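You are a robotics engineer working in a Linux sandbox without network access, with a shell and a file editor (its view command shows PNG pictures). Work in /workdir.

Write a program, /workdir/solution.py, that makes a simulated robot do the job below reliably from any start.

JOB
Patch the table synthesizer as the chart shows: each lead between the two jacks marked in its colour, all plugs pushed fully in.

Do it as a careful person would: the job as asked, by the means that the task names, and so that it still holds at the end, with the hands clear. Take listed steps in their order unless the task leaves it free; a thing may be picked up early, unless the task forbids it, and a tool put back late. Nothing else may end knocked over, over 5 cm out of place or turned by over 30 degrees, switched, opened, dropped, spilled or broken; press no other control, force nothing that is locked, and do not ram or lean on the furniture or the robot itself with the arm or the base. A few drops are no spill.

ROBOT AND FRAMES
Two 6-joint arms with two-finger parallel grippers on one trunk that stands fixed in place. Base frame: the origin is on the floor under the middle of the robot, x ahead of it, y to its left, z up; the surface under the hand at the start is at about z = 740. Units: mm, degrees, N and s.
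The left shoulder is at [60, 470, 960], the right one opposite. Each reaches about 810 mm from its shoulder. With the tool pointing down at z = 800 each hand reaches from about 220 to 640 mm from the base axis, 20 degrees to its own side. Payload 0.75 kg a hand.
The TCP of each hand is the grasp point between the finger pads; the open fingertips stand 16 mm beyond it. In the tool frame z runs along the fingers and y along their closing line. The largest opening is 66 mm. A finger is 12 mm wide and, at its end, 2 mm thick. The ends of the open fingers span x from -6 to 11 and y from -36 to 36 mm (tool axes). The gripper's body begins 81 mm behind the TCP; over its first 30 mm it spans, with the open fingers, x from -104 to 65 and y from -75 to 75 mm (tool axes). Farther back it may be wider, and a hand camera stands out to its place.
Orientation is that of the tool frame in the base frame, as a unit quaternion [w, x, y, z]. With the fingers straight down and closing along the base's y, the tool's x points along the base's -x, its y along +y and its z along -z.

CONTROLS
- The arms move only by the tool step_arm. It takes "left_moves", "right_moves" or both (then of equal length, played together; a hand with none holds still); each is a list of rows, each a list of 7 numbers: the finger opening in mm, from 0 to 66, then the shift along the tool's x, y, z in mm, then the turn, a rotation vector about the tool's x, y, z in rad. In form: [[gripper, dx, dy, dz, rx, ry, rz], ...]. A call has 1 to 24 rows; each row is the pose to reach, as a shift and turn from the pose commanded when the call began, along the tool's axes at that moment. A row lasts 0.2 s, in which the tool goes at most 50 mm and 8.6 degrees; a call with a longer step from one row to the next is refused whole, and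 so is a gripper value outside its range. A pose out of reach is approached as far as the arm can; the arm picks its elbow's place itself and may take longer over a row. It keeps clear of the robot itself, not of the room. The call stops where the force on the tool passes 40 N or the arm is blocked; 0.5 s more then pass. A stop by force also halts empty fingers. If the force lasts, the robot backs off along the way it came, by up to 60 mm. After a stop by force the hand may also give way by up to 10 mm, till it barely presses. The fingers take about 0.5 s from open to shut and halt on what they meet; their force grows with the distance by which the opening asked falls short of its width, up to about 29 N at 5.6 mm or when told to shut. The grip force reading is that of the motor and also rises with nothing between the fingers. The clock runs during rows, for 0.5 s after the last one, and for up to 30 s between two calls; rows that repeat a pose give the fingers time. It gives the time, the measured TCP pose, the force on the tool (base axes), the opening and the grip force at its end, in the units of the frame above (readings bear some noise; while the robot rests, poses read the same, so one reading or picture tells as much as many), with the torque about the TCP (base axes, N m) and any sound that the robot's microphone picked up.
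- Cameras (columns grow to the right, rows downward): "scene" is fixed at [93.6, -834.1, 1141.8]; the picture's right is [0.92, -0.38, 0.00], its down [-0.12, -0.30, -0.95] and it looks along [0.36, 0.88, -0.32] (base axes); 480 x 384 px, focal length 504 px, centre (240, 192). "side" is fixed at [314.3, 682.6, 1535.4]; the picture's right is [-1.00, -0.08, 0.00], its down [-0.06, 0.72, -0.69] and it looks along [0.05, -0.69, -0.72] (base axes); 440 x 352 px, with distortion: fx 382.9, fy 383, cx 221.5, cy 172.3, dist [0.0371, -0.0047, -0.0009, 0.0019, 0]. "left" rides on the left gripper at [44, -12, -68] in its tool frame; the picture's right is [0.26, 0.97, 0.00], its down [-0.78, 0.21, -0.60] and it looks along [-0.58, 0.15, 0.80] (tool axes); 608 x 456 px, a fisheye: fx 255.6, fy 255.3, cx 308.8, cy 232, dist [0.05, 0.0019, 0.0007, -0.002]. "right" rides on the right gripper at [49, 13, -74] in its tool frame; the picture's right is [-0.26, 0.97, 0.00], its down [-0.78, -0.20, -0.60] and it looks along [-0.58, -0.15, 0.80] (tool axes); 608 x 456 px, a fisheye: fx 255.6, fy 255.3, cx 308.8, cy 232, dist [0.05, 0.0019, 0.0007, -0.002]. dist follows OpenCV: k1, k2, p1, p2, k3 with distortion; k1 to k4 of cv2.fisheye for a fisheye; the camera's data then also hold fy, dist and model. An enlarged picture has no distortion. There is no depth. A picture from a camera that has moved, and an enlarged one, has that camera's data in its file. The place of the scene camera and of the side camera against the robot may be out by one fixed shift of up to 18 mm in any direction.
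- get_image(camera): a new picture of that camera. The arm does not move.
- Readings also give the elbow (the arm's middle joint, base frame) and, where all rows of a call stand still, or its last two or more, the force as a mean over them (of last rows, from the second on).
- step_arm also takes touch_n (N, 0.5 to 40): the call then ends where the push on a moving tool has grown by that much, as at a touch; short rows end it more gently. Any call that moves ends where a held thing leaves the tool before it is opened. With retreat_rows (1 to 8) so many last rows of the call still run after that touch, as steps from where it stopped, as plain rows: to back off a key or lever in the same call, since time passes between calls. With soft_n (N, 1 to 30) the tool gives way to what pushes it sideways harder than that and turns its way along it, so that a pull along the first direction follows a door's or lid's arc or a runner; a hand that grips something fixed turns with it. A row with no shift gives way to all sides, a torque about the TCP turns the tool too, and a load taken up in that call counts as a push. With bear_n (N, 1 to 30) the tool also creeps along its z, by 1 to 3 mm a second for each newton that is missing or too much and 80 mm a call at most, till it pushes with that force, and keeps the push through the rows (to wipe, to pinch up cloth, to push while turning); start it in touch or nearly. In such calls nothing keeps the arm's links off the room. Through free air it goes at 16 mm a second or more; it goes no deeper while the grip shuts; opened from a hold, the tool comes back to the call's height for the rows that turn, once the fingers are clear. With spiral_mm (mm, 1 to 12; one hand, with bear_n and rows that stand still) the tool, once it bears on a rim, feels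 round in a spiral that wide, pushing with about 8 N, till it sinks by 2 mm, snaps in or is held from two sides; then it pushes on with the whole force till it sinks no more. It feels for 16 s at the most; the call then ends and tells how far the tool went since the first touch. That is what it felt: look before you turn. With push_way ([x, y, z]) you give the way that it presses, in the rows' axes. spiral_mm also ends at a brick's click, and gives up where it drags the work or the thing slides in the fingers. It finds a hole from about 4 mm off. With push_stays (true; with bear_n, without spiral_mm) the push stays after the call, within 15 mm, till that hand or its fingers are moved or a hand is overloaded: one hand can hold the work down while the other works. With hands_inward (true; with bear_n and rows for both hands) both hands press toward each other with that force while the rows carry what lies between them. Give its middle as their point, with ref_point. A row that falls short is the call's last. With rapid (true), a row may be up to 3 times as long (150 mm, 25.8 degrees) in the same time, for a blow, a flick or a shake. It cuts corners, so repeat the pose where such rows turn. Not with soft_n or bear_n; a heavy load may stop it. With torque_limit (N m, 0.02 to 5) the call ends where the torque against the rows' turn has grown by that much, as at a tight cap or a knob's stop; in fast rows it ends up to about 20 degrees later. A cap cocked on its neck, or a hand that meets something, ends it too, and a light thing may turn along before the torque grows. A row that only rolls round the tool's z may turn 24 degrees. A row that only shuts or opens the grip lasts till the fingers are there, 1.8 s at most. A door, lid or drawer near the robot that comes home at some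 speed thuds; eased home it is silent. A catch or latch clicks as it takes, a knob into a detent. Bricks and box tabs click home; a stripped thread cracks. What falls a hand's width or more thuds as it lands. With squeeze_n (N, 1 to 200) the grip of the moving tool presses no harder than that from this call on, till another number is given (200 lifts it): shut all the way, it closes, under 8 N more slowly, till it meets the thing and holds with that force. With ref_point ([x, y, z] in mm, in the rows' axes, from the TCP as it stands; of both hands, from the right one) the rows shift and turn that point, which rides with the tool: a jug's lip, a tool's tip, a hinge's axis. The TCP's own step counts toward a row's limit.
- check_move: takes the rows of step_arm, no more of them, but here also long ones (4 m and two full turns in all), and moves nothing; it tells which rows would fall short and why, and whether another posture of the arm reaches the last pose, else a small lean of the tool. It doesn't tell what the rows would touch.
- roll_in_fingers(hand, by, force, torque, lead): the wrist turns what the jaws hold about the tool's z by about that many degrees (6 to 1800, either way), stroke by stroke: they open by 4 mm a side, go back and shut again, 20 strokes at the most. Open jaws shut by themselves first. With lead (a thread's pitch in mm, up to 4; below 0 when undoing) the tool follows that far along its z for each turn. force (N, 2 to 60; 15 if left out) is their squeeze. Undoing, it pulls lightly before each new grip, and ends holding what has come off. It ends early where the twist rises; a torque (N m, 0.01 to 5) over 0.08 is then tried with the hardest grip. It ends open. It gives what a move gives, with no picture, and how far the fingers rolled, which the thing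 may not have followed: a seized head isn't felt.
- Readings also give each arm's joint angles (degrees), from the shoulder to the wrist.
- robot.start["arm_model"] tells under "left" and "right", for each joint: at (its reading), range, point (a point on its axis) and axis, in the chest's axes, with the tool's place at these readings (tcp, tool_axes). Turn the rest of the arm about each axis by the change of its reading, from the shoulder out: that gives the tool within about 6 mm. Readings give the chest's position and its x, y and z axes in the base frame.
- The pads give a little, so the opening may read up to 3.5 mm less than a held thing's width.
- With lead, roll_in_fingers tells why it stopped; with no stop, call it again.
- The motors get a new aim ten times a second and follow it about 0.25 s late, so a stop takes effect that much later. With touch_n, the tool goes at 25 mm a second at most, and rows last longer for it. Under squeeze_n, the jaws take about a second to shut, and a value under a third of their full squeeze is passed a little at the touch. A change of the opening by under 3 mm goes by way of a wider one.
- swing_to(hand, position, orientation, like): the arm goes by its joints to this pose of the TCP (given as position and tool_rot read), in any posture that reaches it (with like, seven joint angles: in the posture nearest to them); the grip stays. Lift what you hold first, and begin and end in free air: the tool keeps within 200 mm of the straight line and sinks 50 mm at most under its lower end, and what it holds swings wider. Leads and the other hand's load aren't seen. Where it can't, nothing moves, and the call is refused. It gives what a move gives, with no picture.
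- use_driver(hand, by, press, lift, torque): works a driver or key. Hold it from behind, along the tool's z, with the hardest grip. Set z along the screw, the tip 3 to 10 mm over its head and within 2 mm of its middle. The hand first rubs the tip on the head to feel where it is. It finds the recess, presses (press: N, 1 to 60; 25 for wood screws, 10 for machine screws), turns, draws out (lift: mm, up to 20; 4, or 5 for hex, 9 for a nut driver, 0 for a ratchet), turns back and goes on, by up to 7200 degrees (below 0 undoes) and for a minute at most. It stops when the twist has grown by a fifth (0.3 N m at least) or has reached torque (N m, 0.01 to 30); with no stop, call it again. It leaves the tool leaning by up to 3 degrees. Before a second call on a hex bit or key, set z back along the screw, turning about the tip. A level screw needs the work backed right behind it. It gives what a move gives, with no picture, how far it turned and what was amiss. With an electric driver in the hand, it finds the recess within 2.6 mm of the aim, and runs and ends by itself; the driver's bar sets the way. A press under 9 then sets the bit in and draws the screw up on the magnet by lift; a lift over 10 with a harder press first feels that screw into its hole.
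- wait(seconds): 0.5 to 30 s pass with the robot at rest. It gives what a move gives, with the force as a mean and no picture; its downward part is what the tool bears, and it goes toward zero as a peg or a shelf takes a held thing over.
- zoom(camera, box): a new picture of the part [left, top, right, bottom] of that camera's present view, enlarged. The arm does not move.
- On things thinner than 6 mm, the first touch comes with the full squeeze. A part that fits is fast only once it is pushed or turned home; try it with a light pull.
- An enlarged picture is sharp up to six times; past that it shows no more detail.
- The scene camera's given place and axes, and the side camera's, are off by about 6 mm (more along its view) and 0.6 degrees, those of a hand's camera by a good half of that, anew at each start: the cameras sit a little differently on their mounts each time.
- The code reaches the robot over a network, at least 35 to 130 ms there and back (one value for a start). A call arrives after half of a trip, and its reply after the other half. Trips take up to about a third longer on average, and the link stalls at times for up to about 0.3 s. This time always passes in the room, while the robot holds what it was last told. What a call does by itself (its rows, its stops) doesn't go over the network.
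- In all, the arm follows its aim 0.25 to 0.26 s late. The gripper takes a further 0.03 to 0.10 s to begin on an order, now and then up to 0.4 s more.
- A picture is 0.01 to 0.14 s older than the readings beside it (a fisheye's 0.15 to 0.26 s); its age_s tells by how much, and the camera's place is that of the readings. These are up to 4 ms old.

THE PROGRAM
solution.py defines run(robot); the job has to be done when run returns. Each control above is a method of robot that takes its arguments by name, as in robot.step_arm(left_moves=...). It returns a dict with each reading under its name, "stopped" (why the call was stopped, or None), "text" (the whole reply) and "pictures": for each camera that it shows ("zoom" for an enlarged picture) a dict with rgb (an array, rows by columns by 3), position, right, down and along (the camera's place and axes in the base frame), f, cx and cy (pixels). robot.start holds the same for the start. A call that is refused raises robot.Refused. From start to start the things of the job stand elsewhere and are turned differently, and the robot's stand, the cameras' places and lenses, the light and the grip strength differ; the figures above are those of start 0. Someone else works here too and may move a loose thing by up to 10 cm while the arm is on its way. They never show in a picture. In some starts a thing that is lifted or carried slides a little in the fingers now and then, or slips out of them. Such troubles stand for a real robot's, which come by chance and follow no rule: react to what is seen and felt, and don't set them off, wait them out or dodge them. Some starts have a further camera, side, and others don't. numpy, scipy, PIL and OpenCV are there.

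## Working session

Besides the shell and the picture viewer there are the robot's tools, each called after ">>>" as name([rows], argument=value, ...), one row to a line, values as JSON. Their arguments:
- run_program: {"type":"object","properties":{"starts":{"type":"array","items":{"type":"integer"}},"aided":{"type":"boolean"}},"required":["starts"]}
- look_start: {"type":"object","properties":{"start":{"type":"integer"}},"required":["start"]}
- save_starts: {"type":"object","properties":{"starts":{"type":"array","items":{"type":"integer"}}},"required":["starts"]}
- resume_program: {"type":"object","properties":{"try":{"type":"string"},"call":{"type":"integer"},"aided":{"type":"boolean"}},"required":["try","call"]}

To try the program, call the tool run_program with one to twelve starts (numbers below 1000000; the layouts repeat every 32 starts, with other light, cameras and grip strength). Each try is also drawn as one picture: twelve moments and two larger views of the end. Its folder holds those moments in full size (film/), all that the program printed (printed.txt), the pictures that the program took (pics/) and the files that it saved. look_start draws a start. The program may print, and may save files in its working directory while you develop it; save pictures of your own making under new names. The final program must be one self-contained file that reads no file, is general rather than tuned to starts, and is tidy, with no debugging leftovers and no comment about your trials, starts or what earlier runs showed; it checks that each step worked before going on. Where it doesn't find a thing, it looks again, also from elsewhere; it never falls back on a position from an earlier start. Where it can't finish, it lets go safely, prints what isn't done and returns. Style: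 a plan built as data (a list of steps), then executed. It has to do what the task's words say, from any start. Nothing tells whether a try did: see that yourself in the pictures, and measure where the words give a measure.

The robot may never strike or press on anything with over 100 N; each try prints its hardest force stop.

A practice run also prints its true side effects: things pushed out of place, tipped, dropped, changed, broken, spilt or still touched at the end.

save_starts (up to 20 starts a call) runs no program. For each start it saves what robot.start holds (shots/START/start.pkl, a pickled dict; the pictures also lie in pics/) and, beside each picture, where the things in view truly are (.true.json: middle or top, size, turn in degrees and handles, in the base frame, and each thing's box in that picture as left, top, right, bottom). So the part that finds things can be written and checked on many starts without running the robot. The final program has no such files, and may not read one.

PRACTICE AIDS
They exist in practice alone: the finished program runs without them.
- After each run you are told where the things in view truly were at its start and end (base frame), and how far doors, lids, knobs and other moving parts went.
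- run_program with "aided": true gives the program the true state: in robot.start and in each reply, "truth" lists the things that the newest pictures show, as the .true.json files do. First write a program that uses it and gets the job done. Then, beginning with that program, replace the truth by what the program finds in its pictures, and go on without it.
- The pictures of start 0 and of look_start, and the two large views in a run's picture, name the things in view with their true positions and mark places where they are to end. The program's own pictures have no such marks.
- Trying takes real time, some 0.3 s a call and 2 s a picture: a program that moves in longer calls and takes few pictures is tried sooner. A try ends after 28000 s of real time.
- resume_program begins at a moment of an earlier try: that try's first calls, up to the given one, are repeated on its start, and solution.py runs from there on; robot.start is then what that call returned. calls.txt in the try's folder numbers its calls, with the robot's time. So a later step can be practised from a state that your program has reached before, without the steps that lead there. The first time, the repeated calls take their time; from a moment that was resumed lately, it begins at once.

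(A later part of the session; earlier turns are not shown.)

```bash
cd /workdir && wc -l src/* && cat src/00_head.py src/70_job.py src/80_run.py
```

```text
   11 src/00_head.py
  152 src/10_geometry.py
   15 src/12_search.py
   47 src/15_outline.py
  133 src/20_panel.py
   38 src/25_gripper.py
  230 src/30_plug.py
   53 src/32_held.py
   65 src/35_chart.py
   78 src/40_arm.py
  196 src/50_hand.py
  151 src/60_bench.py
  552 src/70_job.py
   35 src/80_run.py
 1756 total
import contextlib
import copy
import itertools

import cv2
import numpy as np
from scipy.optimize import linear_sum_assignment
from scipy.spatial.transform import Rotation

cv2.setNumThreads(1)

# ---------------------------------------------------------------- the job

# Looks over the table: the x and y looked at, facing, lean and distance; y and facing count toward the hand's side.
LOOKS = [(50, 275, 90, 0, 230), (20, 195, -90, 20, 230), (-85, 90, 0, 20, 230), (50, 70, 0, 12, 270),
         (-100, 200, -40, 5, 230), (170, 170, -30, 10, 280), (50, 420, 90, 0, 260)]
OVERVIEWS = [(-10, 20, -10, 20, 290), (-30, 120, -10, 10, 320), (30, -60, -20, 30, 320), (-90, 0, 0, 5, 300)]
POSTURES = [(-80, 30, 0, 20, 210), (0, 60, -60, 5, 200), (-10, 30, -25, 42, 150), (0, 70, 40, 15, 190)]
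INSPECTIONS = [(0, 70, 0, 20, 330), (0, 70, -20, 50, 330), (0, 70, -50, 25, 300), (0, 70, 30, 25, 300)]
PLAY = 1.9  # how far short of home a plug that is home may seem to stand
SHIFTS = (0.5, 1.5, 5, 15, 50)  # how far the synthesizer may have been pushed, the likeliest first
# Tries at seating a plug: the side from which it comes, which changes in case it trapped a lead, and the pushes (down, aside).
SEATINGS = [(180, [(10, 0), (15, 0)]), (55, [(10, 0), (15, 0)]), (-55, [(10, 0), (15, 3), (15, -3), (21, 0)])]


class Job:
    def __init__(self, robot):
        self.calibration, self.bench = Calibration(), Bench()
        self.calibration.state[:3] = 450, 0, 740 - TABLE
        self.hands = [Hand(robot, name, self.calibration) for name in ("left", "right")]
        self.active, self.parked = self.hands[0], set()
        self.patches = {}  # colour: its two jacks
        self.whereabouts = {}  # colour: about where a loose plug is to be expected
        self.sureness = {}  # colour: how much that spot looked like a plug
        self.crossings = set()
        self.misses = []  # where the hands have lately reached for a plug in vain

    # ------------------------------------------------------------ getting about

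    def travel(self, hand, *goals, height=OVERHEAD, **options):
        """Goes up to this height, across, and down through the goals."""
        near = norm((hand.pose.p - goals[0].p)[:2]) < 40 and abs(hand.angles_for(goals[0])[5] - hand.angles[5]) < 1.5
        hand.reach(*([] if near else [raised(hand.pose, height), raised(goals[0], height)]), *goals, rest=1, **options)

    def park(self, hand):
        if hand not in self.parked:
            aside = Pose(tool_axes(10 * hand.side), [340, 450 * hand.side, 990])
            self.travel(hand, Calibration.panel(self.calibration.state).inverse() @ aside)
            self.parked.add(hand)

    def use(self, hand):
        """Makes room for this hand."""
        self.park(self.other(hand))
        self.parked.discard(hand)
        self.active = hand

    def other(self, hand):
        return self.hands[hand is self.hands[0]]

    def look(self, hand, x, y, facing, lean, distance, z=0, **options):
        """A picture of a place; y and the facing count toward the hand's own side."""
        eye = hand.mount.p + distance * unit([-0.13, 0, 1])
        pose = self.bench.roughly(hand, (x, y * hand.side, z), facing * hand.side, lean, eye)
        if pose is not None:
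            self.use(hand)
            self.travel(hand, pose, **options)
        return hand.picture()

    # ------------------------------------------------------------ finding things

    def take_bearings(self, hand, view, shifts=SHIFTS[:2]):
        return hand.take_bearings(view, np.delete(JACKS, list(self.bench.seated), 0), shifts)

    def find_panel(self, hand, **options):
        """Looks for the jacks wherever they may have got to and, if too few of them show, near where they were."""
        for shifts in (SHIFTS, SHIFTS[:3]):
            for look in OVERVIEWS:
                if self.take_bearings(hand, self.look(hand, *look, **options), shifts):
                    return
        raise Setback("the synthesizer's jacks are not to be seen")

    def calibrate(self, hand):
        """Measures the arm's errors against the panel, and the camera's place against the fingertips."""
        self.find_panel(hand, opening=50)
        sightings = [hand.sight_fingertips() for look in POSTURES if self.take_bearings(hand, self.look(hand, *look, height=0))]
        clarity, grip = max(sightings, key=lambda sighting: sighting[0], default=(0, None))
        if len(sightings) < 3 or clarity < 0.35:
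            raise Setback(f"the {hand.name} hand could not be measured against the panel")
        hand.learn_mount(grip)

    def survey(self, hand):
        """Notes which leads lie on this hand's side, and which lie on top of others."""
        self.look(hand, 50, 320, 90, 0, 330, TABLE, opening=66, height=0)
        for x in (-45, 145):
            view = hand.picture(np.array([x, 300 * hand.side, TABLE]), 230)
            fields = colour_fields(view, hand.hidden(view), darkness=0.7)
            self.crossings |= crossings(fields)
            for colour, field in fields.items():
                for score, spot, _ in spot_plugs(view, field, self.plausible(view, colour)):
                    score *= np.clip(extent_at(view, field, spot) / 80, 0.4, 1)  # a plug has a lead on it
                    if score > self.sureness.get(colour, 0):
                        self.sureness[colour], self.whereabouts[colour] = score, spot

    def read_chart(self):
        readings = []
        for hand in (self.active, self.other(self.active)):
            for aside, distance in ((0, 430), (20, 390), (-70, 480)):
                x, y, z = self.bench.chart.p
                self.look(hand, x, y * hand.side + aside, -10, 60, distance, z + 10, opening=66)
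                view = hand.picture(self.bench.chart.p, np.array([300, 200]))
                chart = locate_chart(view, self.bench.chart)
                if chart is not None:
                    self.bench.chart = chart
                    readings.append(ink_misfits(view, chart, hand.hidden(view)))
                    self.patches = patches_from(np.ma.masked_invalid(readings).mean(0).filled(1))
                if self.patches:
                    return
        raise Setback("the chart could not be read")

    def plausible(self, view, colour):
        """A test of whether a loose plug could lie at a spot, with nothing like it on the line of sight."""
        seated = [JACKS[jack] + z * UP for jack, other in self.bench.seated.items() if alike(colour, other) for z in (7, 20)]
        others = np.array([*seated, *(KNOBS + 7 * UP if colour == "black" else []), *self.bench.chart(CHART_MARKS)])
        return lambda spot: (-230 < spot[0] < 320 and abs(spot[1]) < 520
                             and norm(np.cross(others - spot, unit(spot - view.pose.p))).min() > 8)

    def close_up(self, hand, spot, colour):
        """The plugs of this colour in an enlarged picture of a spot, the picture and its field. Notes their neighbours too."""
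        distance = norm(spot - hand.pose(hand.mount.p))
        view = hand.picture(spot, int(np.clip(80 * hand.lens.focal[0] / distance, 70, 200)))
        fields = colour_fields(view, hand.hidden(view))
        self.bench.loose = {name: find_plugs(view, fields[name], self.plausible(view, name), name == "black") for name in fields}
        return self.bench.loose[colour], view, fields[colour]

    def plugs_in_view(self, hand, view, colour, expected):
        """The loose plugs of this colour that a picture shows, each checked in an enlarged one."""
        views, checked, clear = [view], [], 0
        if np.mean(view.rgb.min(2) > 245) > 0.05:  # an enlarged picture is less overexposed
            views.append(hand.picture(expected, 230))
        spots = [find for each in views for find in
                 spot_plugs(each, colour_fields(each, hand.hidden(each), [colour])[colour], self.plausible(each, colour))]
        for _, spot, _ in sorted(spots, key=lambda find: norm((find[1] - expected)[:2]) / 600 - find[0])[:2 + 2 * len(views)]:
            if clear < len(self.open_jacks(colour)) and all(norm(np.cross(spot - other, unit(spot - view.pose.p))) > 15
                                                            for other in checked):
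                plugs = [plug for plug in self.close_up(hand, spot, colour)[0] if plug.support > SURE]
                checked += [spot, *(plug.middle for plug in plugs)]
                clear += sum(plug.support > 0.7 for plug in plugs)
                yield from plugs

    def search(self, colour):
        """A hand and a loose plug of this colour that it can take; None if no look shows one."""
        def distance(point, hand, look):
            return norm(point[:2] * [1, hand.side] - look[:2])

        expected, anchor, options = self.whereabouts.get(colour, np.zeros(3)), self.anchor(colour), []
        looks = [pair for pair in itertools.product(self.hands, LOOKS) if anchor is None or distance(JACKS[anchor], *pair) < 260]
        for count, (hand, look) in enumerate(sorted(looks, key=lambda pair: distance(expected, *pair))):
            view, middle = self.look(hand, *look, opening=66), np.array([look[0], look[1] * hand.side, 0])
            if look[1] < FLANK:
                self.take_bearings(hand, view)
            for plug in self.plugs_in_view(hand, view, colour, np.clip(expected, middle - 90, middle + 90)):
                misses = sum(norm(plug.middle - spot) < 15 for spot in self.misses)
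                for taker in self.hands:
                    cost = self.bench.grasp(taker, plug)[0] + 11 * misses ** 2
                    if anchor is None or cost < 45:
                        cost += 150 * (1 - plug.support) ** 2 + 10 * (self.jack_for(taker, colour) is None) + (taker is not hand)
                        options.append((cost, (taker, plug)))
            if cheapest(options)[0] < 22 + 7 * count:
                break
        return cheapest(options)[1]

    def open_jacks(self, colour):
        return [jack for jack in self.patches[colour] if jack not in self.bench.seated]

    def anchor(self, colour):
        """The jack that holds this lead's other plug, if any."""
        return next((jack for jack in self.patches.get(colour, ()) if jack in self.bench.seated), None)

    def effort(self, hand, jack, held=None):
        """The cost of seating a plug in this jack, should it slip a little the worse way."""
        return self.bench.facing(hand, held_at((slant_of(held) if held else SLANT) - 2), jack)[0]

    def jack_for(self, hand, colour, held=None):
        """The open jack of this colour that suits the hand best; None if the other hand had better do it."""
        jacks = self.open_jacks(colour)
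        rival = min(self.effort(self.other(hand), jack) for jack in jacks)
        if len(jacks) == 2:
            jacks = [jack for jack in jacks if FLANK - JACKS[jack, 1] * hand.side < SPAN or rival > 25]
        options = [(self.effort(hand, jack, held), jack) for jack in jacks]
        return cheapest((cost - JACKS[jack] @ [0.13, 0.1 * hand.side, 0], jack) for cost, jack in options if cost < rival + 25)[1]

    def landing(self, hand, colour, jack):
        """A free place beside the synthesizer for the second plug of a lead whose first goes into this jack."""
        others = [spot for other, spot in self.whereabouts.items() if other != colour and self.open_jacks(other)]
        places = [np.array([x, (FLANK + 60) * hand.side, TABLE]) for x in range(10, 81, 10)]
        return min(places, key=lambda place: abs(place[0] - JACKS[jack, 0]) / 3
                   + sum(max(75 - norm(place - spot), 0) for spot in others))

    # ------------------------------------------------------------ handling plugs

    def sight(self, hand, plug, colour):
        """The plug as a new, enlarged picture shows it; None if it is not there."""
        found, view, field = self.close_up(hand, plug.middle, colour)
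        seen = cheapest((norm(near.middle - plug.middle) - 40 * near.support, near) for near in found)[1]
        clear = seen is not None and seen.support > 0.6 and colour != "black"
        return seen if clear else plug_by_edges(view, field, plug, seen or plug)

    def approach(self, hand, plug, colour):
        """Brings the open fingers just short of the plug. Gives the pose that grips it and the plug as seen from there."""
        self.use(hand)
        for count in range(5):
            pose = self.bench.grasp(hand, plug)[1]
            if pose is None:
                break
            standoff = pose.shifted(-32 * pose.R[:, 2])
            if norm(standoff.p - hand.pose.p) < 12 and np.abs(hand.angles_for(standoff) - hand.angles).max() < 0.4:
                return pose, plug
            self.travel(hand, standoff.shifted(25 * UP), standoff, opening=32)
            before = plug
            plug = self.sight(hand, plug, colour) or next(self.plugs_in_view(hand, hand.picture(), colour, plug.middle), None)
            if plug is None:
                raise Setback("the plug is not where it was seen")
            if count and norm(plug.middle - before.middle) < 3 and angle_between(plug.axis, before.axis) < 8:
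                return pose.shifted(plug.middle - before.middle), plug
        raise Setback("the plug is out of reach")

    def straddle(self, hand, pose):
        """Brings the open fingers round a plug. Where they fall short it urges them on, but does not leave them pressing."""
        hand.reach(pose, pace=8, push=0 * UP)
        pose = pose.shifted(min(hand.pose(GRIP)[2] - pose(GRIP)[2], 0) * UP)
        if norm(hand.pose(GRIP) - pose(GRIP)) > 1.8:
            hand.move(pose, pace=8, push=np.clip(pose(GRIP) - hand.pose(GRIP), -2, [2, 2, -1]))
        if hand.force[2] > 10:
            hand.move(hand.pose, push=-2 * UP)

    def pick(self, hand, plug, colour):
        """Grips the plug and lifts it. Gives how it lies in the fingers."""
        pose, plug = self.approach(hand, plug, colour)
        hand.reach(pose.shifted(-18 * pose.R[:, 2]), opening=AJAR, pace=12)
        self.straddle(hand, pose)
        for _ in range(2 if plug.axis[2] < -0.3 else 0):  # a plug on its tip slides when the hand meets its lead
            now = self.sight(hand, plug, colour) or plug
            ray = now.middle - hand.pose(hand.mount.p)
            slide = now.middle - plug.middle - ray * (now.middle - plug.middle)[2] / ray[2]
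            if not 2.5 < norm(slide) < 25:
                break
            pose, plug = pose.shifted(slide), Plug(plug.middle + slide, plug.axis)
            self.straddle(hand, pose)
        self.bench.loose.clear()
        self.grip(hand)
        if plug.axis[2] < -0.85 and ground_under(plug.middle) == 0:
< truncated lines 268-315 >
...]
        if anchor is not None:
            start, end = (np.array([hand.pose(GRIP), pose(GRIP)]) - JACKS[anchor]) * [1, 1, 0]
            gate = goals[0].shifted(50 * np.cross(UP, pose.R[:, 1]) - end)
            if (start @ pose.R[:, 1]) * (end @ pose.R[:, 1]) < 0 and np.isfinite(hand.strain(gate)):
                goals.insert(0, gate)
        self.travel(hand, *goals, height=CARRYING, pace=32)
        self.check_grip(hand)
        self.check_bearings(hand, pose)

    def hang_out(self, hand, x, y):
        """Lifts the lead by the held plug till it hangs free, and lowers it at this place."""
        here = hand.pose(GRIP)
        places = [(*here[:2], HANGING), (x, y, HANGING), (x, y, CARRYING + 10)]
        if here[1] * hand.side < FLANK - 100:
            places[:1] = [(*here[:2], CARRYING), (FRONT - 40, here[1], HANGING), (FRONT - 40, y, HANGING)]
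        poses = [self.bench.roughly(hand, place, -20 * hand.side, SLANT) for place in places]
        for pose in poses:
            if pose is not None:
                hand.reach(pose, pace=30)

    def turn_plug(self, hand, anchor):
        """Loosens the grip and wipes the plug's tail over the synthesizer's edge, so that its pin swings down."""
        ledge = self.bench.ledge(hand, anchor)
        if ledge is None:
            raise Setback("the synthesizer's edge is out of reach")
        edge, facing = ledge

        def at(x, z):
            return placed(tool_axes(facing, 20), edge + x * heading(facing) + z * UP)

        self.carry(hand, at(-13, 100))
        hand.reach(at(-13, 35), pace=32)
        hand.move(at(-12, 12), squeeze_n=4, rest=1)
        hand.move(at(-11, -3), at(-9, -12), at(-7, -21), at(-4.5, -22), pace=6, push=0 * UP)
        hand.move(at(-16, -20), squeeze_n=200, pace=6)
        hand.move(at(-20, 50))

    def make_ready(self, hand, held, anchor):
        """Turns the held plug till it points the way to go in. Gives how it then lies in the fingers."""
        for _ in range(2):
            if slant_of(held) > SLANTS[1]:
                self.turn_plug(hand, anchor)
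                held = self.held_plug(hand, held_at(SLANT))
        self.check_slant(held)
        return held

    def check_slant(self, held):
        if not SLANTS[0] - 5 < slant_of(held) < SLANTS[1] + 6:
            raise Setback("the plug lies askew in the fingers")

    def check_bearings(self, hand, pose):
        """Makes sure that the hand is at this pose, even if the synthesizer has been moved."""
        if not self.take_bearings(hand, hand.picture()):
            self.find_panel(hand)
            self.travel(hand, pose)

    def held_plug(self, hand, expected):
        """How the plug lies in the fingers. Where the picture is unclear, what was expected counts for more."""
        self.check_grip(hand)
        view = hand.picture(hand.pose(HINGE), 170)
        held = find_held_plug(view, hand.mount, expected, 10)
        if held.support < 0.5:
            same, turned = find_held_plug(view, hand.mount, expected, 2), find_held_plug(view, hand.mount, held_at(70), 25)
            held = cheapest([(-held.support, held), (-same.support - 0.04, same), (0.08 - turned.support, turned)])[1]
        if held.support < 0.3:
            raise Setback("no plug shows between the fingers")
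        return held

    def ease_in(self, hand, held, facing, mouth):
        """Sets the pin on a jack's mouth and presses lightly. Tells whether it sank in."""
        hand.move(upright(held, facing, mouth + 3 * UP), pace=3)
        tip, force, drag = np.zeros(3), 2, 0
        while force < 8 and drag < 9:
            push = np.r_[-np.clip(1.5 * tip[:2], -2.5, 2.5), -force - drag]
            hand.move(upright(held, facing, mouth + (min(tip[2], 0) - 1) * UP), pace=3, push=push)
            tip = hand.pose(held.at(PIN)) - mouth
            if tip[2] < -2.5:
                return True
            if tip[2] > 0.8:  # a lead bears the hand up
                drag += 1.5
            else:
                force *= 1.37
        return False

    def enter(self, hand, held, jack, anchor, side=180):
        """Brings the pin into this jack from one side. Gives the pose of the hand in which the plug would be home."""
        facing = self.bench.facing(hand, held, jack, anchor)[1]
        if facing is None:
            raise Setback("the jack is out of reach")
        before = upright(held, facing, JACKS[jack] + 18 * heading(facing + side) + 32 * UP)
        self.carry(hand, before, anchor)
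        for offset in [0, 0] + [heading(angle) for angle in (0, 120, 240)]:
            hand.reach(before, upright(held, facing, JACKS[jack] + 8 * UP), pace=15, rest=1)
            self.take_bearings(hand, hand.picture())
            held = self.held_plug(hand, held)
            self.check_slant(held)
            if self.ease_in(hand, held, facing, JACKS[jack] + offset):
                return upright(held, facing, JACKS[jack] + offset + (BODY - PIN) * UP)
            hand.move(hand.pose.shifted(15 * UP), pace=15, push=0 * UP)
            self.calibration.allow_shift(0.7)
        raise Setback("the pin would not enter its jack")

    def seat(self, hand, held, jack, colour):
        """Pushes the held plug into this jack till it snaps home, and lets go."""
        for side, pushes in SEATINGS:
            hand.heard.discard("snap")
            home = self.enter(hand, held, jack, self.anchor(colour), side)
            for force, wiggle in pushes:
                hand.move(home, pace=3, push=np.array([wiggle, -wiggle * hand.side, -force]))
                if "snap" in hand.heard:
                    self.bench.seated[jack] = colour
                    self.let_go(hand)
                    return
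            if (HINGE - held.middle) @ held.axis > BEHIND + 5:  # held so deep that the fingertips meet the panel first
                held = self.pull_out(hand, jack, self.let_go(hand) - home(GRIP)[2])
            else:
                self.draw_up(hand)
            hand.move(raised(hand.pose, CARRYING), pace=25)
            held = self.held_plug(hand, held)
        raise Setback("the plug would not snap home")

    def let_go(self, hand, force=0):
        """Eases the hand's push down to this force, opens it and backs off. Gives the height at which it opened."""
        hand.move(hand.pose, push=-force * UP)
        height = hand.pose(GRIP)[2]
        hand.move(opening=AJAR)
        back = hand.pose.shifted(-90 * hand.pose.R[:, 2])
        hand.move(back, back.shifted(30 * UP), pace=25)
        return height

    def lay_down(self, hand, colour, facing=0):
        """Lays the held plug on the table near the synthesizer."""
        pose = self.bench.resting_place(hand, self.anchor(colour), facing)
        if pose is None or not hand.creep(at_height(hand.pose, CARRYING), at_height(pose, CARRYING), pose):
            hand.creep(at_height(hand.pose, LOW))
        if colour is not None:
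            self.whereabouts[colour] = hand.pose(GRIP)
        self.let_go(hand)

    def hand_over(self, hand, held, colour):
        """Stands the plug loosely in a free jack, from which the other hand takes it."""
        taker, anchor = self.other(hand), self.anchor(colour)
        near = JACKS[self.open_jacks(colour)].mean(0) if anchor is not None else [FRONT, 60 * hand.side, 0]
        leads = [ends for other, ends in self.patches.items() if not self.open_jacks(other)]
        jack = cheapest((self.effort(hand, jack, held) + self.effort(taker, jack) + norm(JACKS[jack] - near) / 30
                         + 30 * sum(hindrance(ends, jack) for ends in leads), jack)
                        for jack in range(len(JACKS)) if jack not in self.bench.seated)[1]
        if jack is None:
            raise Setback("no free jack is within reach of both hands")
        if anchor is None:
            self.hang_out(hand, FRONT - 30, JACKS[jack, 1] + 100 * hand.side)
        home = self.enter(hand, held, jack, anchor)
        for force in (1, 4, 7):
            hand.move(home.shifted(3.5 * UP), pace=3, push=-force * UP)
            if hand.pose(GRIP)[2] - home(GRIP)[2] < 7:
                break
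        proud = self.let_go(hand, 1.5) - home(GRIP)[2]
        self.whereabouts[colour] = JACKS[jack]
        return taker, self.pull_out(taker, jack, np.clip(proud, 0, 9))

    def hand_for(self, jack):
        return min(self.hands, key=lambda hand: self.effort(hand, jack) - hand.side * JACKS[jack, 1] / 5)

    def take(self, colour):
        """Takes a loose plug of this lead or, failing that, its seated one. Gives the hand and how the plug lies in it."""
        anchor, found = self.anchor(colour), self.search(colour)
        if found is None and anchor is None:
            raise Setback("no loose plug was found within reach")
        if found is None:
            hand = self.hand_for(anchor)
            return hand, self.pull_out(hand, anchor)
        hand, plug = found
        self.whereabouts[colour] = plug.middle
        self.misses.append(plug.middle)
        held = self.pick(hand, plug, colour)
        self.misses.clear()
        if slant_of(held) < 0:
            self.lay_down(hand, colour, -90 * hand.side)
            raise Setback("the plug first had to be laid within easier reach")
        if slant_of(held) <= SLANTS[1]:
            held = self.held_plug(hand, held)
        return hand, self.make_ready(hand, held, anchor)

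    def plug_in(self, colour):
        """Seats a plug of this lead."""
        hand, held = self.take(colour)
        if self.jack_for(hand, colour, held) is None:
            hand, held = self.hand_over(hand, held, colour)
        jack = self.jack_for(hand, colour, held)
        if jack is None:
            raise Setback("the jack is out of reach")
        if self.anchor(colour) is None:
            self.whereabouts[colour] = self.landing(hand, colour, jack)
            self.hang_out(hand, *self.whereabouts[colour][:2] - [ARCH, 0])
            held = self.make_ready(hand, self.held_plug(hand, held), None)
        self.seat(hand, held, jack, colour)

    # ------------------------------------------------------------ the steps of the plan

    def patch(self, colour):
        """Seats both plugs of this lead."""
        for _ in range(3):
            if self.open_jacks(colour):
                self.plug_in(colour)
            if any("pop" in hand.heard for hand in self.hands):
                self.inspect()
        if self.open_jacks(colour):
            raise Setback("one end is still loose")

    def heights_of_plugs(self, hand, jacks):
        """How far short of home the plugs in these jacks stand; infinite for those that are gone."""
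        steps, fits = np.arange(-1.5, 12, 0.25), []
        for look in INSPECTIONS:
            if self.take_bearings(hand, self.look(hand, *look, opening=66)):
                view = hand.picture(np.array([0, look[1] * hand.side, BODY]), 200)
                self.take_bearings(hand, view)
                fields = colour_fields(view, hand.hidden(view))
                fits.append([standing_in(view, fields[self.bench.seated[jack]], jack, steps) for jack in jacks])
                fit = np.linalg.norm(np.maximum(fits, 0), axis=0) - 0.01 * np.abs(steps)
                heights = np.where(fit.max(1) > 0.23, steps[fit.argmax(1)], np.inf)
                if len(fits) > 1 and heights.max() < PLAY and fit.max(1).min() > 0.3:
                    break
        if not fits:
            self.find_panel(hand)
            raise Setback("the plugs could not be inspected")
        return heights

    def inspect(self):
        """Strikes off the plugs that have come out, and seats anew those that stand proud."""
        heights = {}
        for hand in (self.active, self.other(self.active)):
            hand.heard.clear()
            jacks = [jack for jack in self.bench.seated if JACKS[jack, 1] * hand.side > 0]
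            if jacks:
                heights.update(zip(jacks, self.heights_of_plugs(hand, jacks)))
        for jack, height in heights.items():
            if height > PLAY:
                colour, hand = self.bench.seated.pop(jack), self.hand_for(jack)
                self.whereabouts[colour] = JACKS[jack]
                if np.isfinite(height):
                    self.seat(hand, self.pull_out(hand, jack, height), jack, colour)

    def recover(self, colour):
        """Frees the working hand: lays down a plug that it holds and turns out of any lead that holds it."""
        hand = self.active
        with contextlib.suppress(Setback):
            self.check_grip(hand)
            self.draw_up(hand)
            self.lay_down(hand, colour)
        if hand.opening == 0:
            self.let_go(hand)
        clear = self.bench.roughly(hand, raised(hand.pose, OVERHEAD)(GRIP), -(15 + self.bench.veer) * hand.side, 10)
        if clear is not None:
            hand.move(raised(hand.pose, CARRYING))
            hand.move(clear)

    def order(self):
        """The colours: leads that lie on top before those below, and far jacks before the leads in front of them."""
        harm = {(first, then): 9 * ((first, then) in self.crossings)
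                + sum(hindrance(self.patches[first], jack) for jack in self.patches[then])
                for first, then in itertools.permutations(self.patches, 2)}
        return min(itertools.permutations(self.patches), key=lambda order: sum(map(harm.get, itertools.combinations(order, 2))))


# ---------------------------------------------------------------- the plan

VEERS = (0, 0, 45, -45, 0, 25)  # one for each try at a step
ROUNDS = 3
TIME_LIMIT = 3600  # seconds after which no further try begins


def execute(robot, job, plan):
    """Carries out the steps, each a function and its arguments. Tells whether all of them worked."""
    worked = []
    for step, *arguments in plan:
        for job.bench.veer in VEERS:
            if job.active.reply["clock"] > TIME_LIMIT and step != job.park:
                return False
            try:
                worked.append(step(*arguments))
                break
            except (Setback, robot.Refused) as setback:
                print(step.__name__, *arguments, "-", setback)
                with contextlib.suppress(robot.Refused):
                    job.recover(arguments[0] if step == job.patch else None)
    return len(worked) == len(plan)


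def run(robot):
    job = Job(robot)
    preparation = [(step, hand) for hand in job.hands for step in (job.calibrate, job.survey)] + [(job.read_chart,)]
    if execute(robot, job, preparation):
        patching = [(job.patch, colour) for colour in job.order()] + [(job.inspect,)]
        for _ in range(ROUNDS):
            if any(job.open_jacks(colour) for colour in COLOURS):
                execute(robot, job, patching)
    execute(robot, job, [(job.park, hand) for hand in job.hands])
    undone = [colour for colour in COLOURS if not job.patches or job.open_jacks(colour)]
    print("Not patched: " + ", ".join(undone) if undone else "All leads are patched.")
```

```bash
cd /workdir && cat src/40_arm.py src/50_hand.py
```

```text
# ---------------------------------------------------------------- the arms

JOINTS = [0, 1, 3, 4, 5, 6]
SOFTNESS = np.radians([0.22, 0.22, 0.25, 0.4, 0.4, 0.4]) / 1000  # per N mm


class Linkage:
    """One arm's kinematics in the base frame."""

    def __init__(self, model, chest):
        points = np.array(model["point"])
        upper = points[3] - points[1]
        self.shoulder = np.round(chest) + points[1]
        self.lengths = norm(np.array([upper, points[5] - points[3], model["tcp"] - points[5]]))
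        ahead = np.cross(model["axis"][1], UP)
        self.crook = np.arctan2(upper @ ahead, upper[2]) - np.radians(model["at"][1])
        self.limits = np.radians(model["range"])[JOINTS]

    def tool(self, q):
        waist = about_z(-q[0])
        forearm = waist @ about_y(q[1] + q[2])
        axes = forearm @ about_z(-q[3]) @ about_y(q[4]) @ about_z(-q[5])
        links = [waist @ about_y(q[1] + self.crook)[:, 2], forearm[:, 2], axes[:, 2]]
        return Pose(axes, self.shoulder + self.lengths @ links)

    def joints(self, tool):
        upper, fore, hand = self.lengths
        wrist = tool.p - hand * tool.R[:, 2] - self.shoulder
        bend = np.arccos(np.clip((wrist @ wrist - upper ** 2 - fore ** 2) / (2 * upper * fore), -1, 0.985))
        lean = np.arctan2(np.hypot(*wrist[:2]), wrist[2]) - np.arctan2(fore * np.sin(bend), upper + fore * np.cos(bend))
        waist = np.arctan2(wrist[1], wrist[0])
        m = (about_z(waist) @ about_y(lean + bend)).T @ tool.R
        return np.array([-waist, lean - self.crook, bend + self.crook, -np.arctan2(m[1, 2], m[0, 2]),
                         np.arccos(np.clip(m[2, 2], -1, 1)), -np.arctan2(m[2, 1], -m[2, 0])])

    def lags(self, q):
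        """The angles by which the joints rest behind their aims after turning backward, and forward."""
        tool = self.tool(q)
        outreach = norm((tool([0, 0, -0.6 * self.lengths[2]]) - self.shoulder)[:2]) - 330
        return np.radians([[-0.14, -0.93 - 0.0047 * outreach, -0.38, -0.13, -0.2, -0.1],
                           [0.14, 0.81 - 0.0013 * outreach, 0.38, 0.13, 0.2, 0.1]])

    def give(self, q, force):
        """The angles by which the joints give when the fingers push with this force."""
        return SOFTNESS * (force @ slopes_of(lambda angles: self.tool(angles)(HINGE), q, np.full(6, 1e-4)))


class Calibration:
    """A Kalman filter over the panel's pose and each arm's joint offsets and camera mount."""

    ARM_SPREAD = np.repeat([0.04, 6, 0.008], [6, 3, 3])

    def __init__(self):
        self.state = np.zeros(28)
        self.spread = np.r_[60, 60, 2, 0.2, self.ARM_SPREAD, self.ARM_SPREAD]
        self.covariance = np.diag(self.spread ** 2)

    @staticmethod
    def panel(state):
        return Pose(about_z(state[3]), state[:3])

    def allow_shift(self, distance):
        """Allows for the synthesizer having been pushed about this far."""
        self.covariance = self.covariance + np.diag(np.r_[distance, distance, 0, distance / 300, np.zeros(24)] ** 2)

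    def expect(self, measure, noise):
        """The slopes and the covariance of something that depends on the state."""
        slopes = slopes_of(measure, self.state, self.spread * 1e-3)
        covariance = slopes @ self.covariance @ slopes.T
        return slopes, covariance + np.diag(np.square(noise) + 0.005 * np.diag(covariance))

    def learn(self, slopes, before, change, after):
        """Takes in that the thing expected turned out changed by so much, with this covariance."""
        gain = self.covariance @ slopes.T @ np.linalg.inv(before)
        self.state = self.state + gain @ change
        self.covariance = self.covariance - gain @ (before - after) @ gain.T


def tool_axes(facing, lean=0.0, sway=0.0):
    """Fingers down and the camera looking toward `facing`; a lean points the fingers that way too."""
    axes = about_z(np.radians(facing)) @ turn([np.radians(sway), 0, 0]) @ about_y(-np.radians(lean))
    return axes * [-1, 1, -1]


def placed(axes, point, on_tool=GRIP):
    """The tool's pose that brings a point of the tool to a point of the room."""
    return Pose(axes, point - axes @ on_tool)


def at_height(pose, height):
    return pose.shifted(UP * (height - pose(GRIP)[2]))


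def raised(pose, height):
    return at_height(pose, max(height, pose(GRIP)[2]))


class Setback(Exception):
    """A step did not work out."""


class Hand:
    """One arm with its gripper and camera. Poses are true ones, in the panel's frame."""

    def __init__(self, robot, name, calibration):
        self.robot, self.name, self.calibration = robot, name, calibration
        self.side = 1 if name == "left" else -1
        first = 4 if name == "left" else 16
        self.offsets, self.mount_error = slice(first, first + 6), slice(first + 6, first + 12)
        self.linkage = Linkage(robot.start["arm_model"][name], robot.start["chest position"])
        self.note(robot.start)
        self.aim, self.opening, self.heard = self.reading, 66.0, set()
        self.lens = View(robot.start["pictures"][name])
        self.told_mount = self.reading.inverse() @ self.lens.told

    def __str__(self):
        return self.name

    def note(self, reply):
        self.reply = reply
        axes = Rotation.from_quat(np.roll(reply[self.name + "_tool_rot"], -1)).as_matrix()
        self.reading = Pose(axes, reply[self.name + "_position"])
        self.angles = self.linkage.joints(self.reading)
        self.gap, self.force = reply[self.name + "_finger_gap"], reply[self.name + "_wrist_force"]

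    def holds_plug(self):
        return self.opening == 0 and 9 < self.gap < 12.8

    def tool_at(self, angles, state):
        return Calibration.panel(state).inverse() @ self.linkage.tool(angles + state[self.offsets])

    def mount_at(self, state):
        return self.told_mount.nudged(state[self.mount_error])

    @property
    def pose(self):
        return self.tool_at(self.angles, self.calibration.state)

    @property
    def mount(self):
        return self.mount_at(self.calibration.state)

    def angles_for(self, pose):
        state = self.calibration.state
        return self.linkage.joints(Calibration.panel(state) @ pose) - state[self.offsets]

    def strain(self, pose):
        """A cost for the arm's posture at this pose; infinite where it is out of reach."""
        q = self.angles_for(pose)
        low, high = self.linkage.limits.T
        ease = np.degrees(min(3 * min(*(q - low), *(high - q)) - 0.1, q[2] - 0.42, q[4] - 0.25, 1.6 - abs(q[3])))
        return max(12 - ease, 0) ** 2 / 25 if ease > 0 else np.inf

    def way_through(self, goals, pace):
        """Joint angles along straight lines through the goals, one set for each row."""
        way, here = [], self.angles
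        for goal in goals:
            there = self.angles_for(goal)
            start, end = self.linkage.tool(here).p, self.linkage.tool(there).p
            turns = [self.linkage.tool(q).R for q in np.linspace(here, there, 5)]
            swing = sum(norm(turn_vector(a.T @ b)) for a, b in zip(turns, turns[1:]))
            count = int(max(norm(end - start) / pace, swing / 0.135)) + 1
            for part in np.arange(1, count) / count:
                axes = self.linkage.tool(here + (there - here) * part).R
                angles = self.linkage.joints(Pose(axes, start + (end - start) * part))
                way.append(np.clip(angles, *(self.linkage.limits + [0.02, -0.02]).T))
            way.append(there)
            here = there
        return way

    def move(self, *goals, opening=None, pace=42, rest=0, push=None, **options):
        """Goes through the goals, aiming each joint ahead by its lag. Tells whether it got there unhindered.

        Moves that may end in touch with something give the force with which to push on it.
        """
        self.opening = self.opening if opening is None else opening
        force = Calibration.panel(self.calibration.state).R @ (np.zeros(3) if push is None else push)
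        aims, last, trend = [self.aim], self.angles, np.full(6, 0.5)
        for angles in self.way_through(goals, pace):
            trend, last = np.clip(trend + (angles - last) / 0.003, 0, 1), angles
            backward, forward = self.linkage.lags(angles)
            aim = self.linkage.tool(angles + backward + trend * (forward - backward) + self.linkage.give(angles, force))
            previous, twist = aims[-1], aims[-1].twist_to(aim)
            count = int(max(norm(twist[:3]) / 49, norm(twist[3:]) / 0.148)) + 1
            aims += [previous.nudged(twist * (i + 1) / count) for i in range(count)]
        unhindered = self.play(aims[1:] + aims[-1:] * rest or aims, options)
        trusted = [1, trend[1] > 0.9, 1, 1, 1, 1]
        miss = self.linkage.tool(last).twist_to(self.linkage.tool(last + (self.angles - last) * trusted))
        if unhindered and goals and push is None and norm(miss[:3]) < 15:
            self.aim = self.aim.nudged(0.4 * miss)
        held_back = norm(self.linkage.tool(last).p - self.reading.p) > 20 and norm(self.force) > 12
        return unhindered and not held_back

    def reach(self, *goals, **options):
        """A move without which the step cannot go on."""
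        if not self.move(*goals, **options):
            raise Setback(f"the {self.name} hand was stopped on its way")

    def creep(self, *goals):
        """Goes through the goals in short moves, so that it soon notices if it is held back."""
        return all(self.move(self.tool_at(angles, self.calibration.state)) for angles in self.way_through(goals, 25))

    def play(self, aims, options):
        while aims:
            steps = [self.aim.inverse() @ aim for aim in aims[:20]]
            rows = [[float(v) for v in (self.opening, *step.p, *turn_vector(step.R))] for step in steps]
            self.note(self.robot.step_arm(**{self.name + "_moves": rows}, **options))
            self.aim, aims = aims[len(rows) - 1], aims[len(rows):]
            self.heard |= {sound for sound in ("snap", "pop") if sound in self.reply["text"]}
            if self.reply["stopped"] or "out of reach" in self.reply["text"]:
                self.aim = self.reading
                return False
        return True

    def picture(self, around=None, size=180):
        """A picture from the hand's camera, enlarged round a point if one is given."""
        self.lens.pose = self.pose @ self.mount
        if around is None:
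            return View(self.robot.get_image(camera=self.name)["pictures"][self.name], self.lens.pose)
        limit = np.array(self.lens.rgb.shape[1::-1]) - size
        corner = np.clip(self.lens.project(around) - np.divide(size, 2), 0, limit)
        box = [int(v) for v in (*corner, *(corner + size))]
        return View(self.robot.zoom(camera=self.name, box=box)["pictures"]["zoom"], self.lens.pose)

    def hidden(self, view):
        """The pixels of a picture just taken that show the fingers or the lens's rim."""
        mask = finger_mask(view, view.pose @ self.mount.inverse(), self.gap)
        return mask | ~view.shows(np.stack(np.indices(mask.shape)[::-1], -1))

    def take_bearings(self, view, jacks, shifts):
        """Corrects the view's pose and the calibration by these jacks. Tells whether it could.

        Of the distances by which the synthesizer may have shifted, it takes the least that suits the picture.
        """
        def expectation(shift):
            self.calibration.covariance = known
            self.calibration.allow_shift(shift)
            return self.calibration.expect(lambda state: guess.twist_to(self.tool_at(self.angles, state) @ self.mount_at(state)),
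                                           [0.7, 0.7, 1.2, 0.003, 0.003, 0.003])

        guess, known = view.pose, self.calibration.covariance
        seen = identify_jacks(view, expectation(max(shifts))[1], jacks)
        for shift in shifts if seen else ():
            (rough, points, bearings), (slopes, before) = seen, expectation(shift)
            pose, after, _ = fit_camera(rough, guess, np.linalg.inv(before), points, bearings, 0.001, 8)
            change, misfits = guess.twist_to(pose), norm(bearings - bearing_model(pose, points)[0])
            if np.quantile(misfits, 0.3, method="lower") < 0.003 and change @ np.linalg.solve(before, change) < 14 + shift:
                self.calibration.learn(slopes, before, change, after)
                view.pose = pose
                return True
        self.calibration.covariance = known
        return False

    def sight_fingertips(self):
        """How clearly the fingertips' outline shows, and where the point between them lies in the camera's axes."""
        view, mount = self.picture(self.pose(GRIP), 220), self.mount
        view.pose = mount
        grey = cv2.GaussianBlur(cv2.cvtColor(view.rgb, cv2.COLOR_RGB2GRAY).astype(np.float32), (0, 0), 1)
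        field = -np.minimum(grey / (0.7 * np.percentile(grey, 90)), 1)
        points = np.concatenate([np.linspace(*edge, 14)[1:-1] for edge in FINGER_EDGES]) + [0, self.gap / 2, 0]
        runs = np.repeat(FINGER_EDGES[:, 1] - FINGER_EDGES[:, 0], 12, 0)
        points, runs = np.r_[points, points * [1, -1, 1]], np.r_[runs, runs * [-1, 1, -1]]
        pairs = np.stack([points, points + unit(np.cross(points - mount.p, runs))], 1)
        shifts = np.mgrid[-8:9:1.3, -8:9:1.3, -21:22:3].reshape(3, -1).T @ mount.R.T
        best = shifts[np.argmax(contrast(field, view.project(pairs[::2] + shifts[:, None, None]), 1.2))]
        shift = fit_outline(lambda by: view.project(pairs + by), field, best, [3, 3, 3], (2, 1, 1, 0.5))
        return contrast(field, view.project(pairs + shift), 0.4), mount.inverse()(GRIP + shift)

    def learn_mount(self, grip):
        """Takes in where the camera sees the point between the fingertips."""
        slopes, before = self.calibration.expect(lambda state: self.mount_at(state).inverse()(GRIP), np.full(3, 0.25))
        self.calibration.learn(slopes, before, grip - self.mount.inverse()(GRIP), np.zeros((3, 3)))
```

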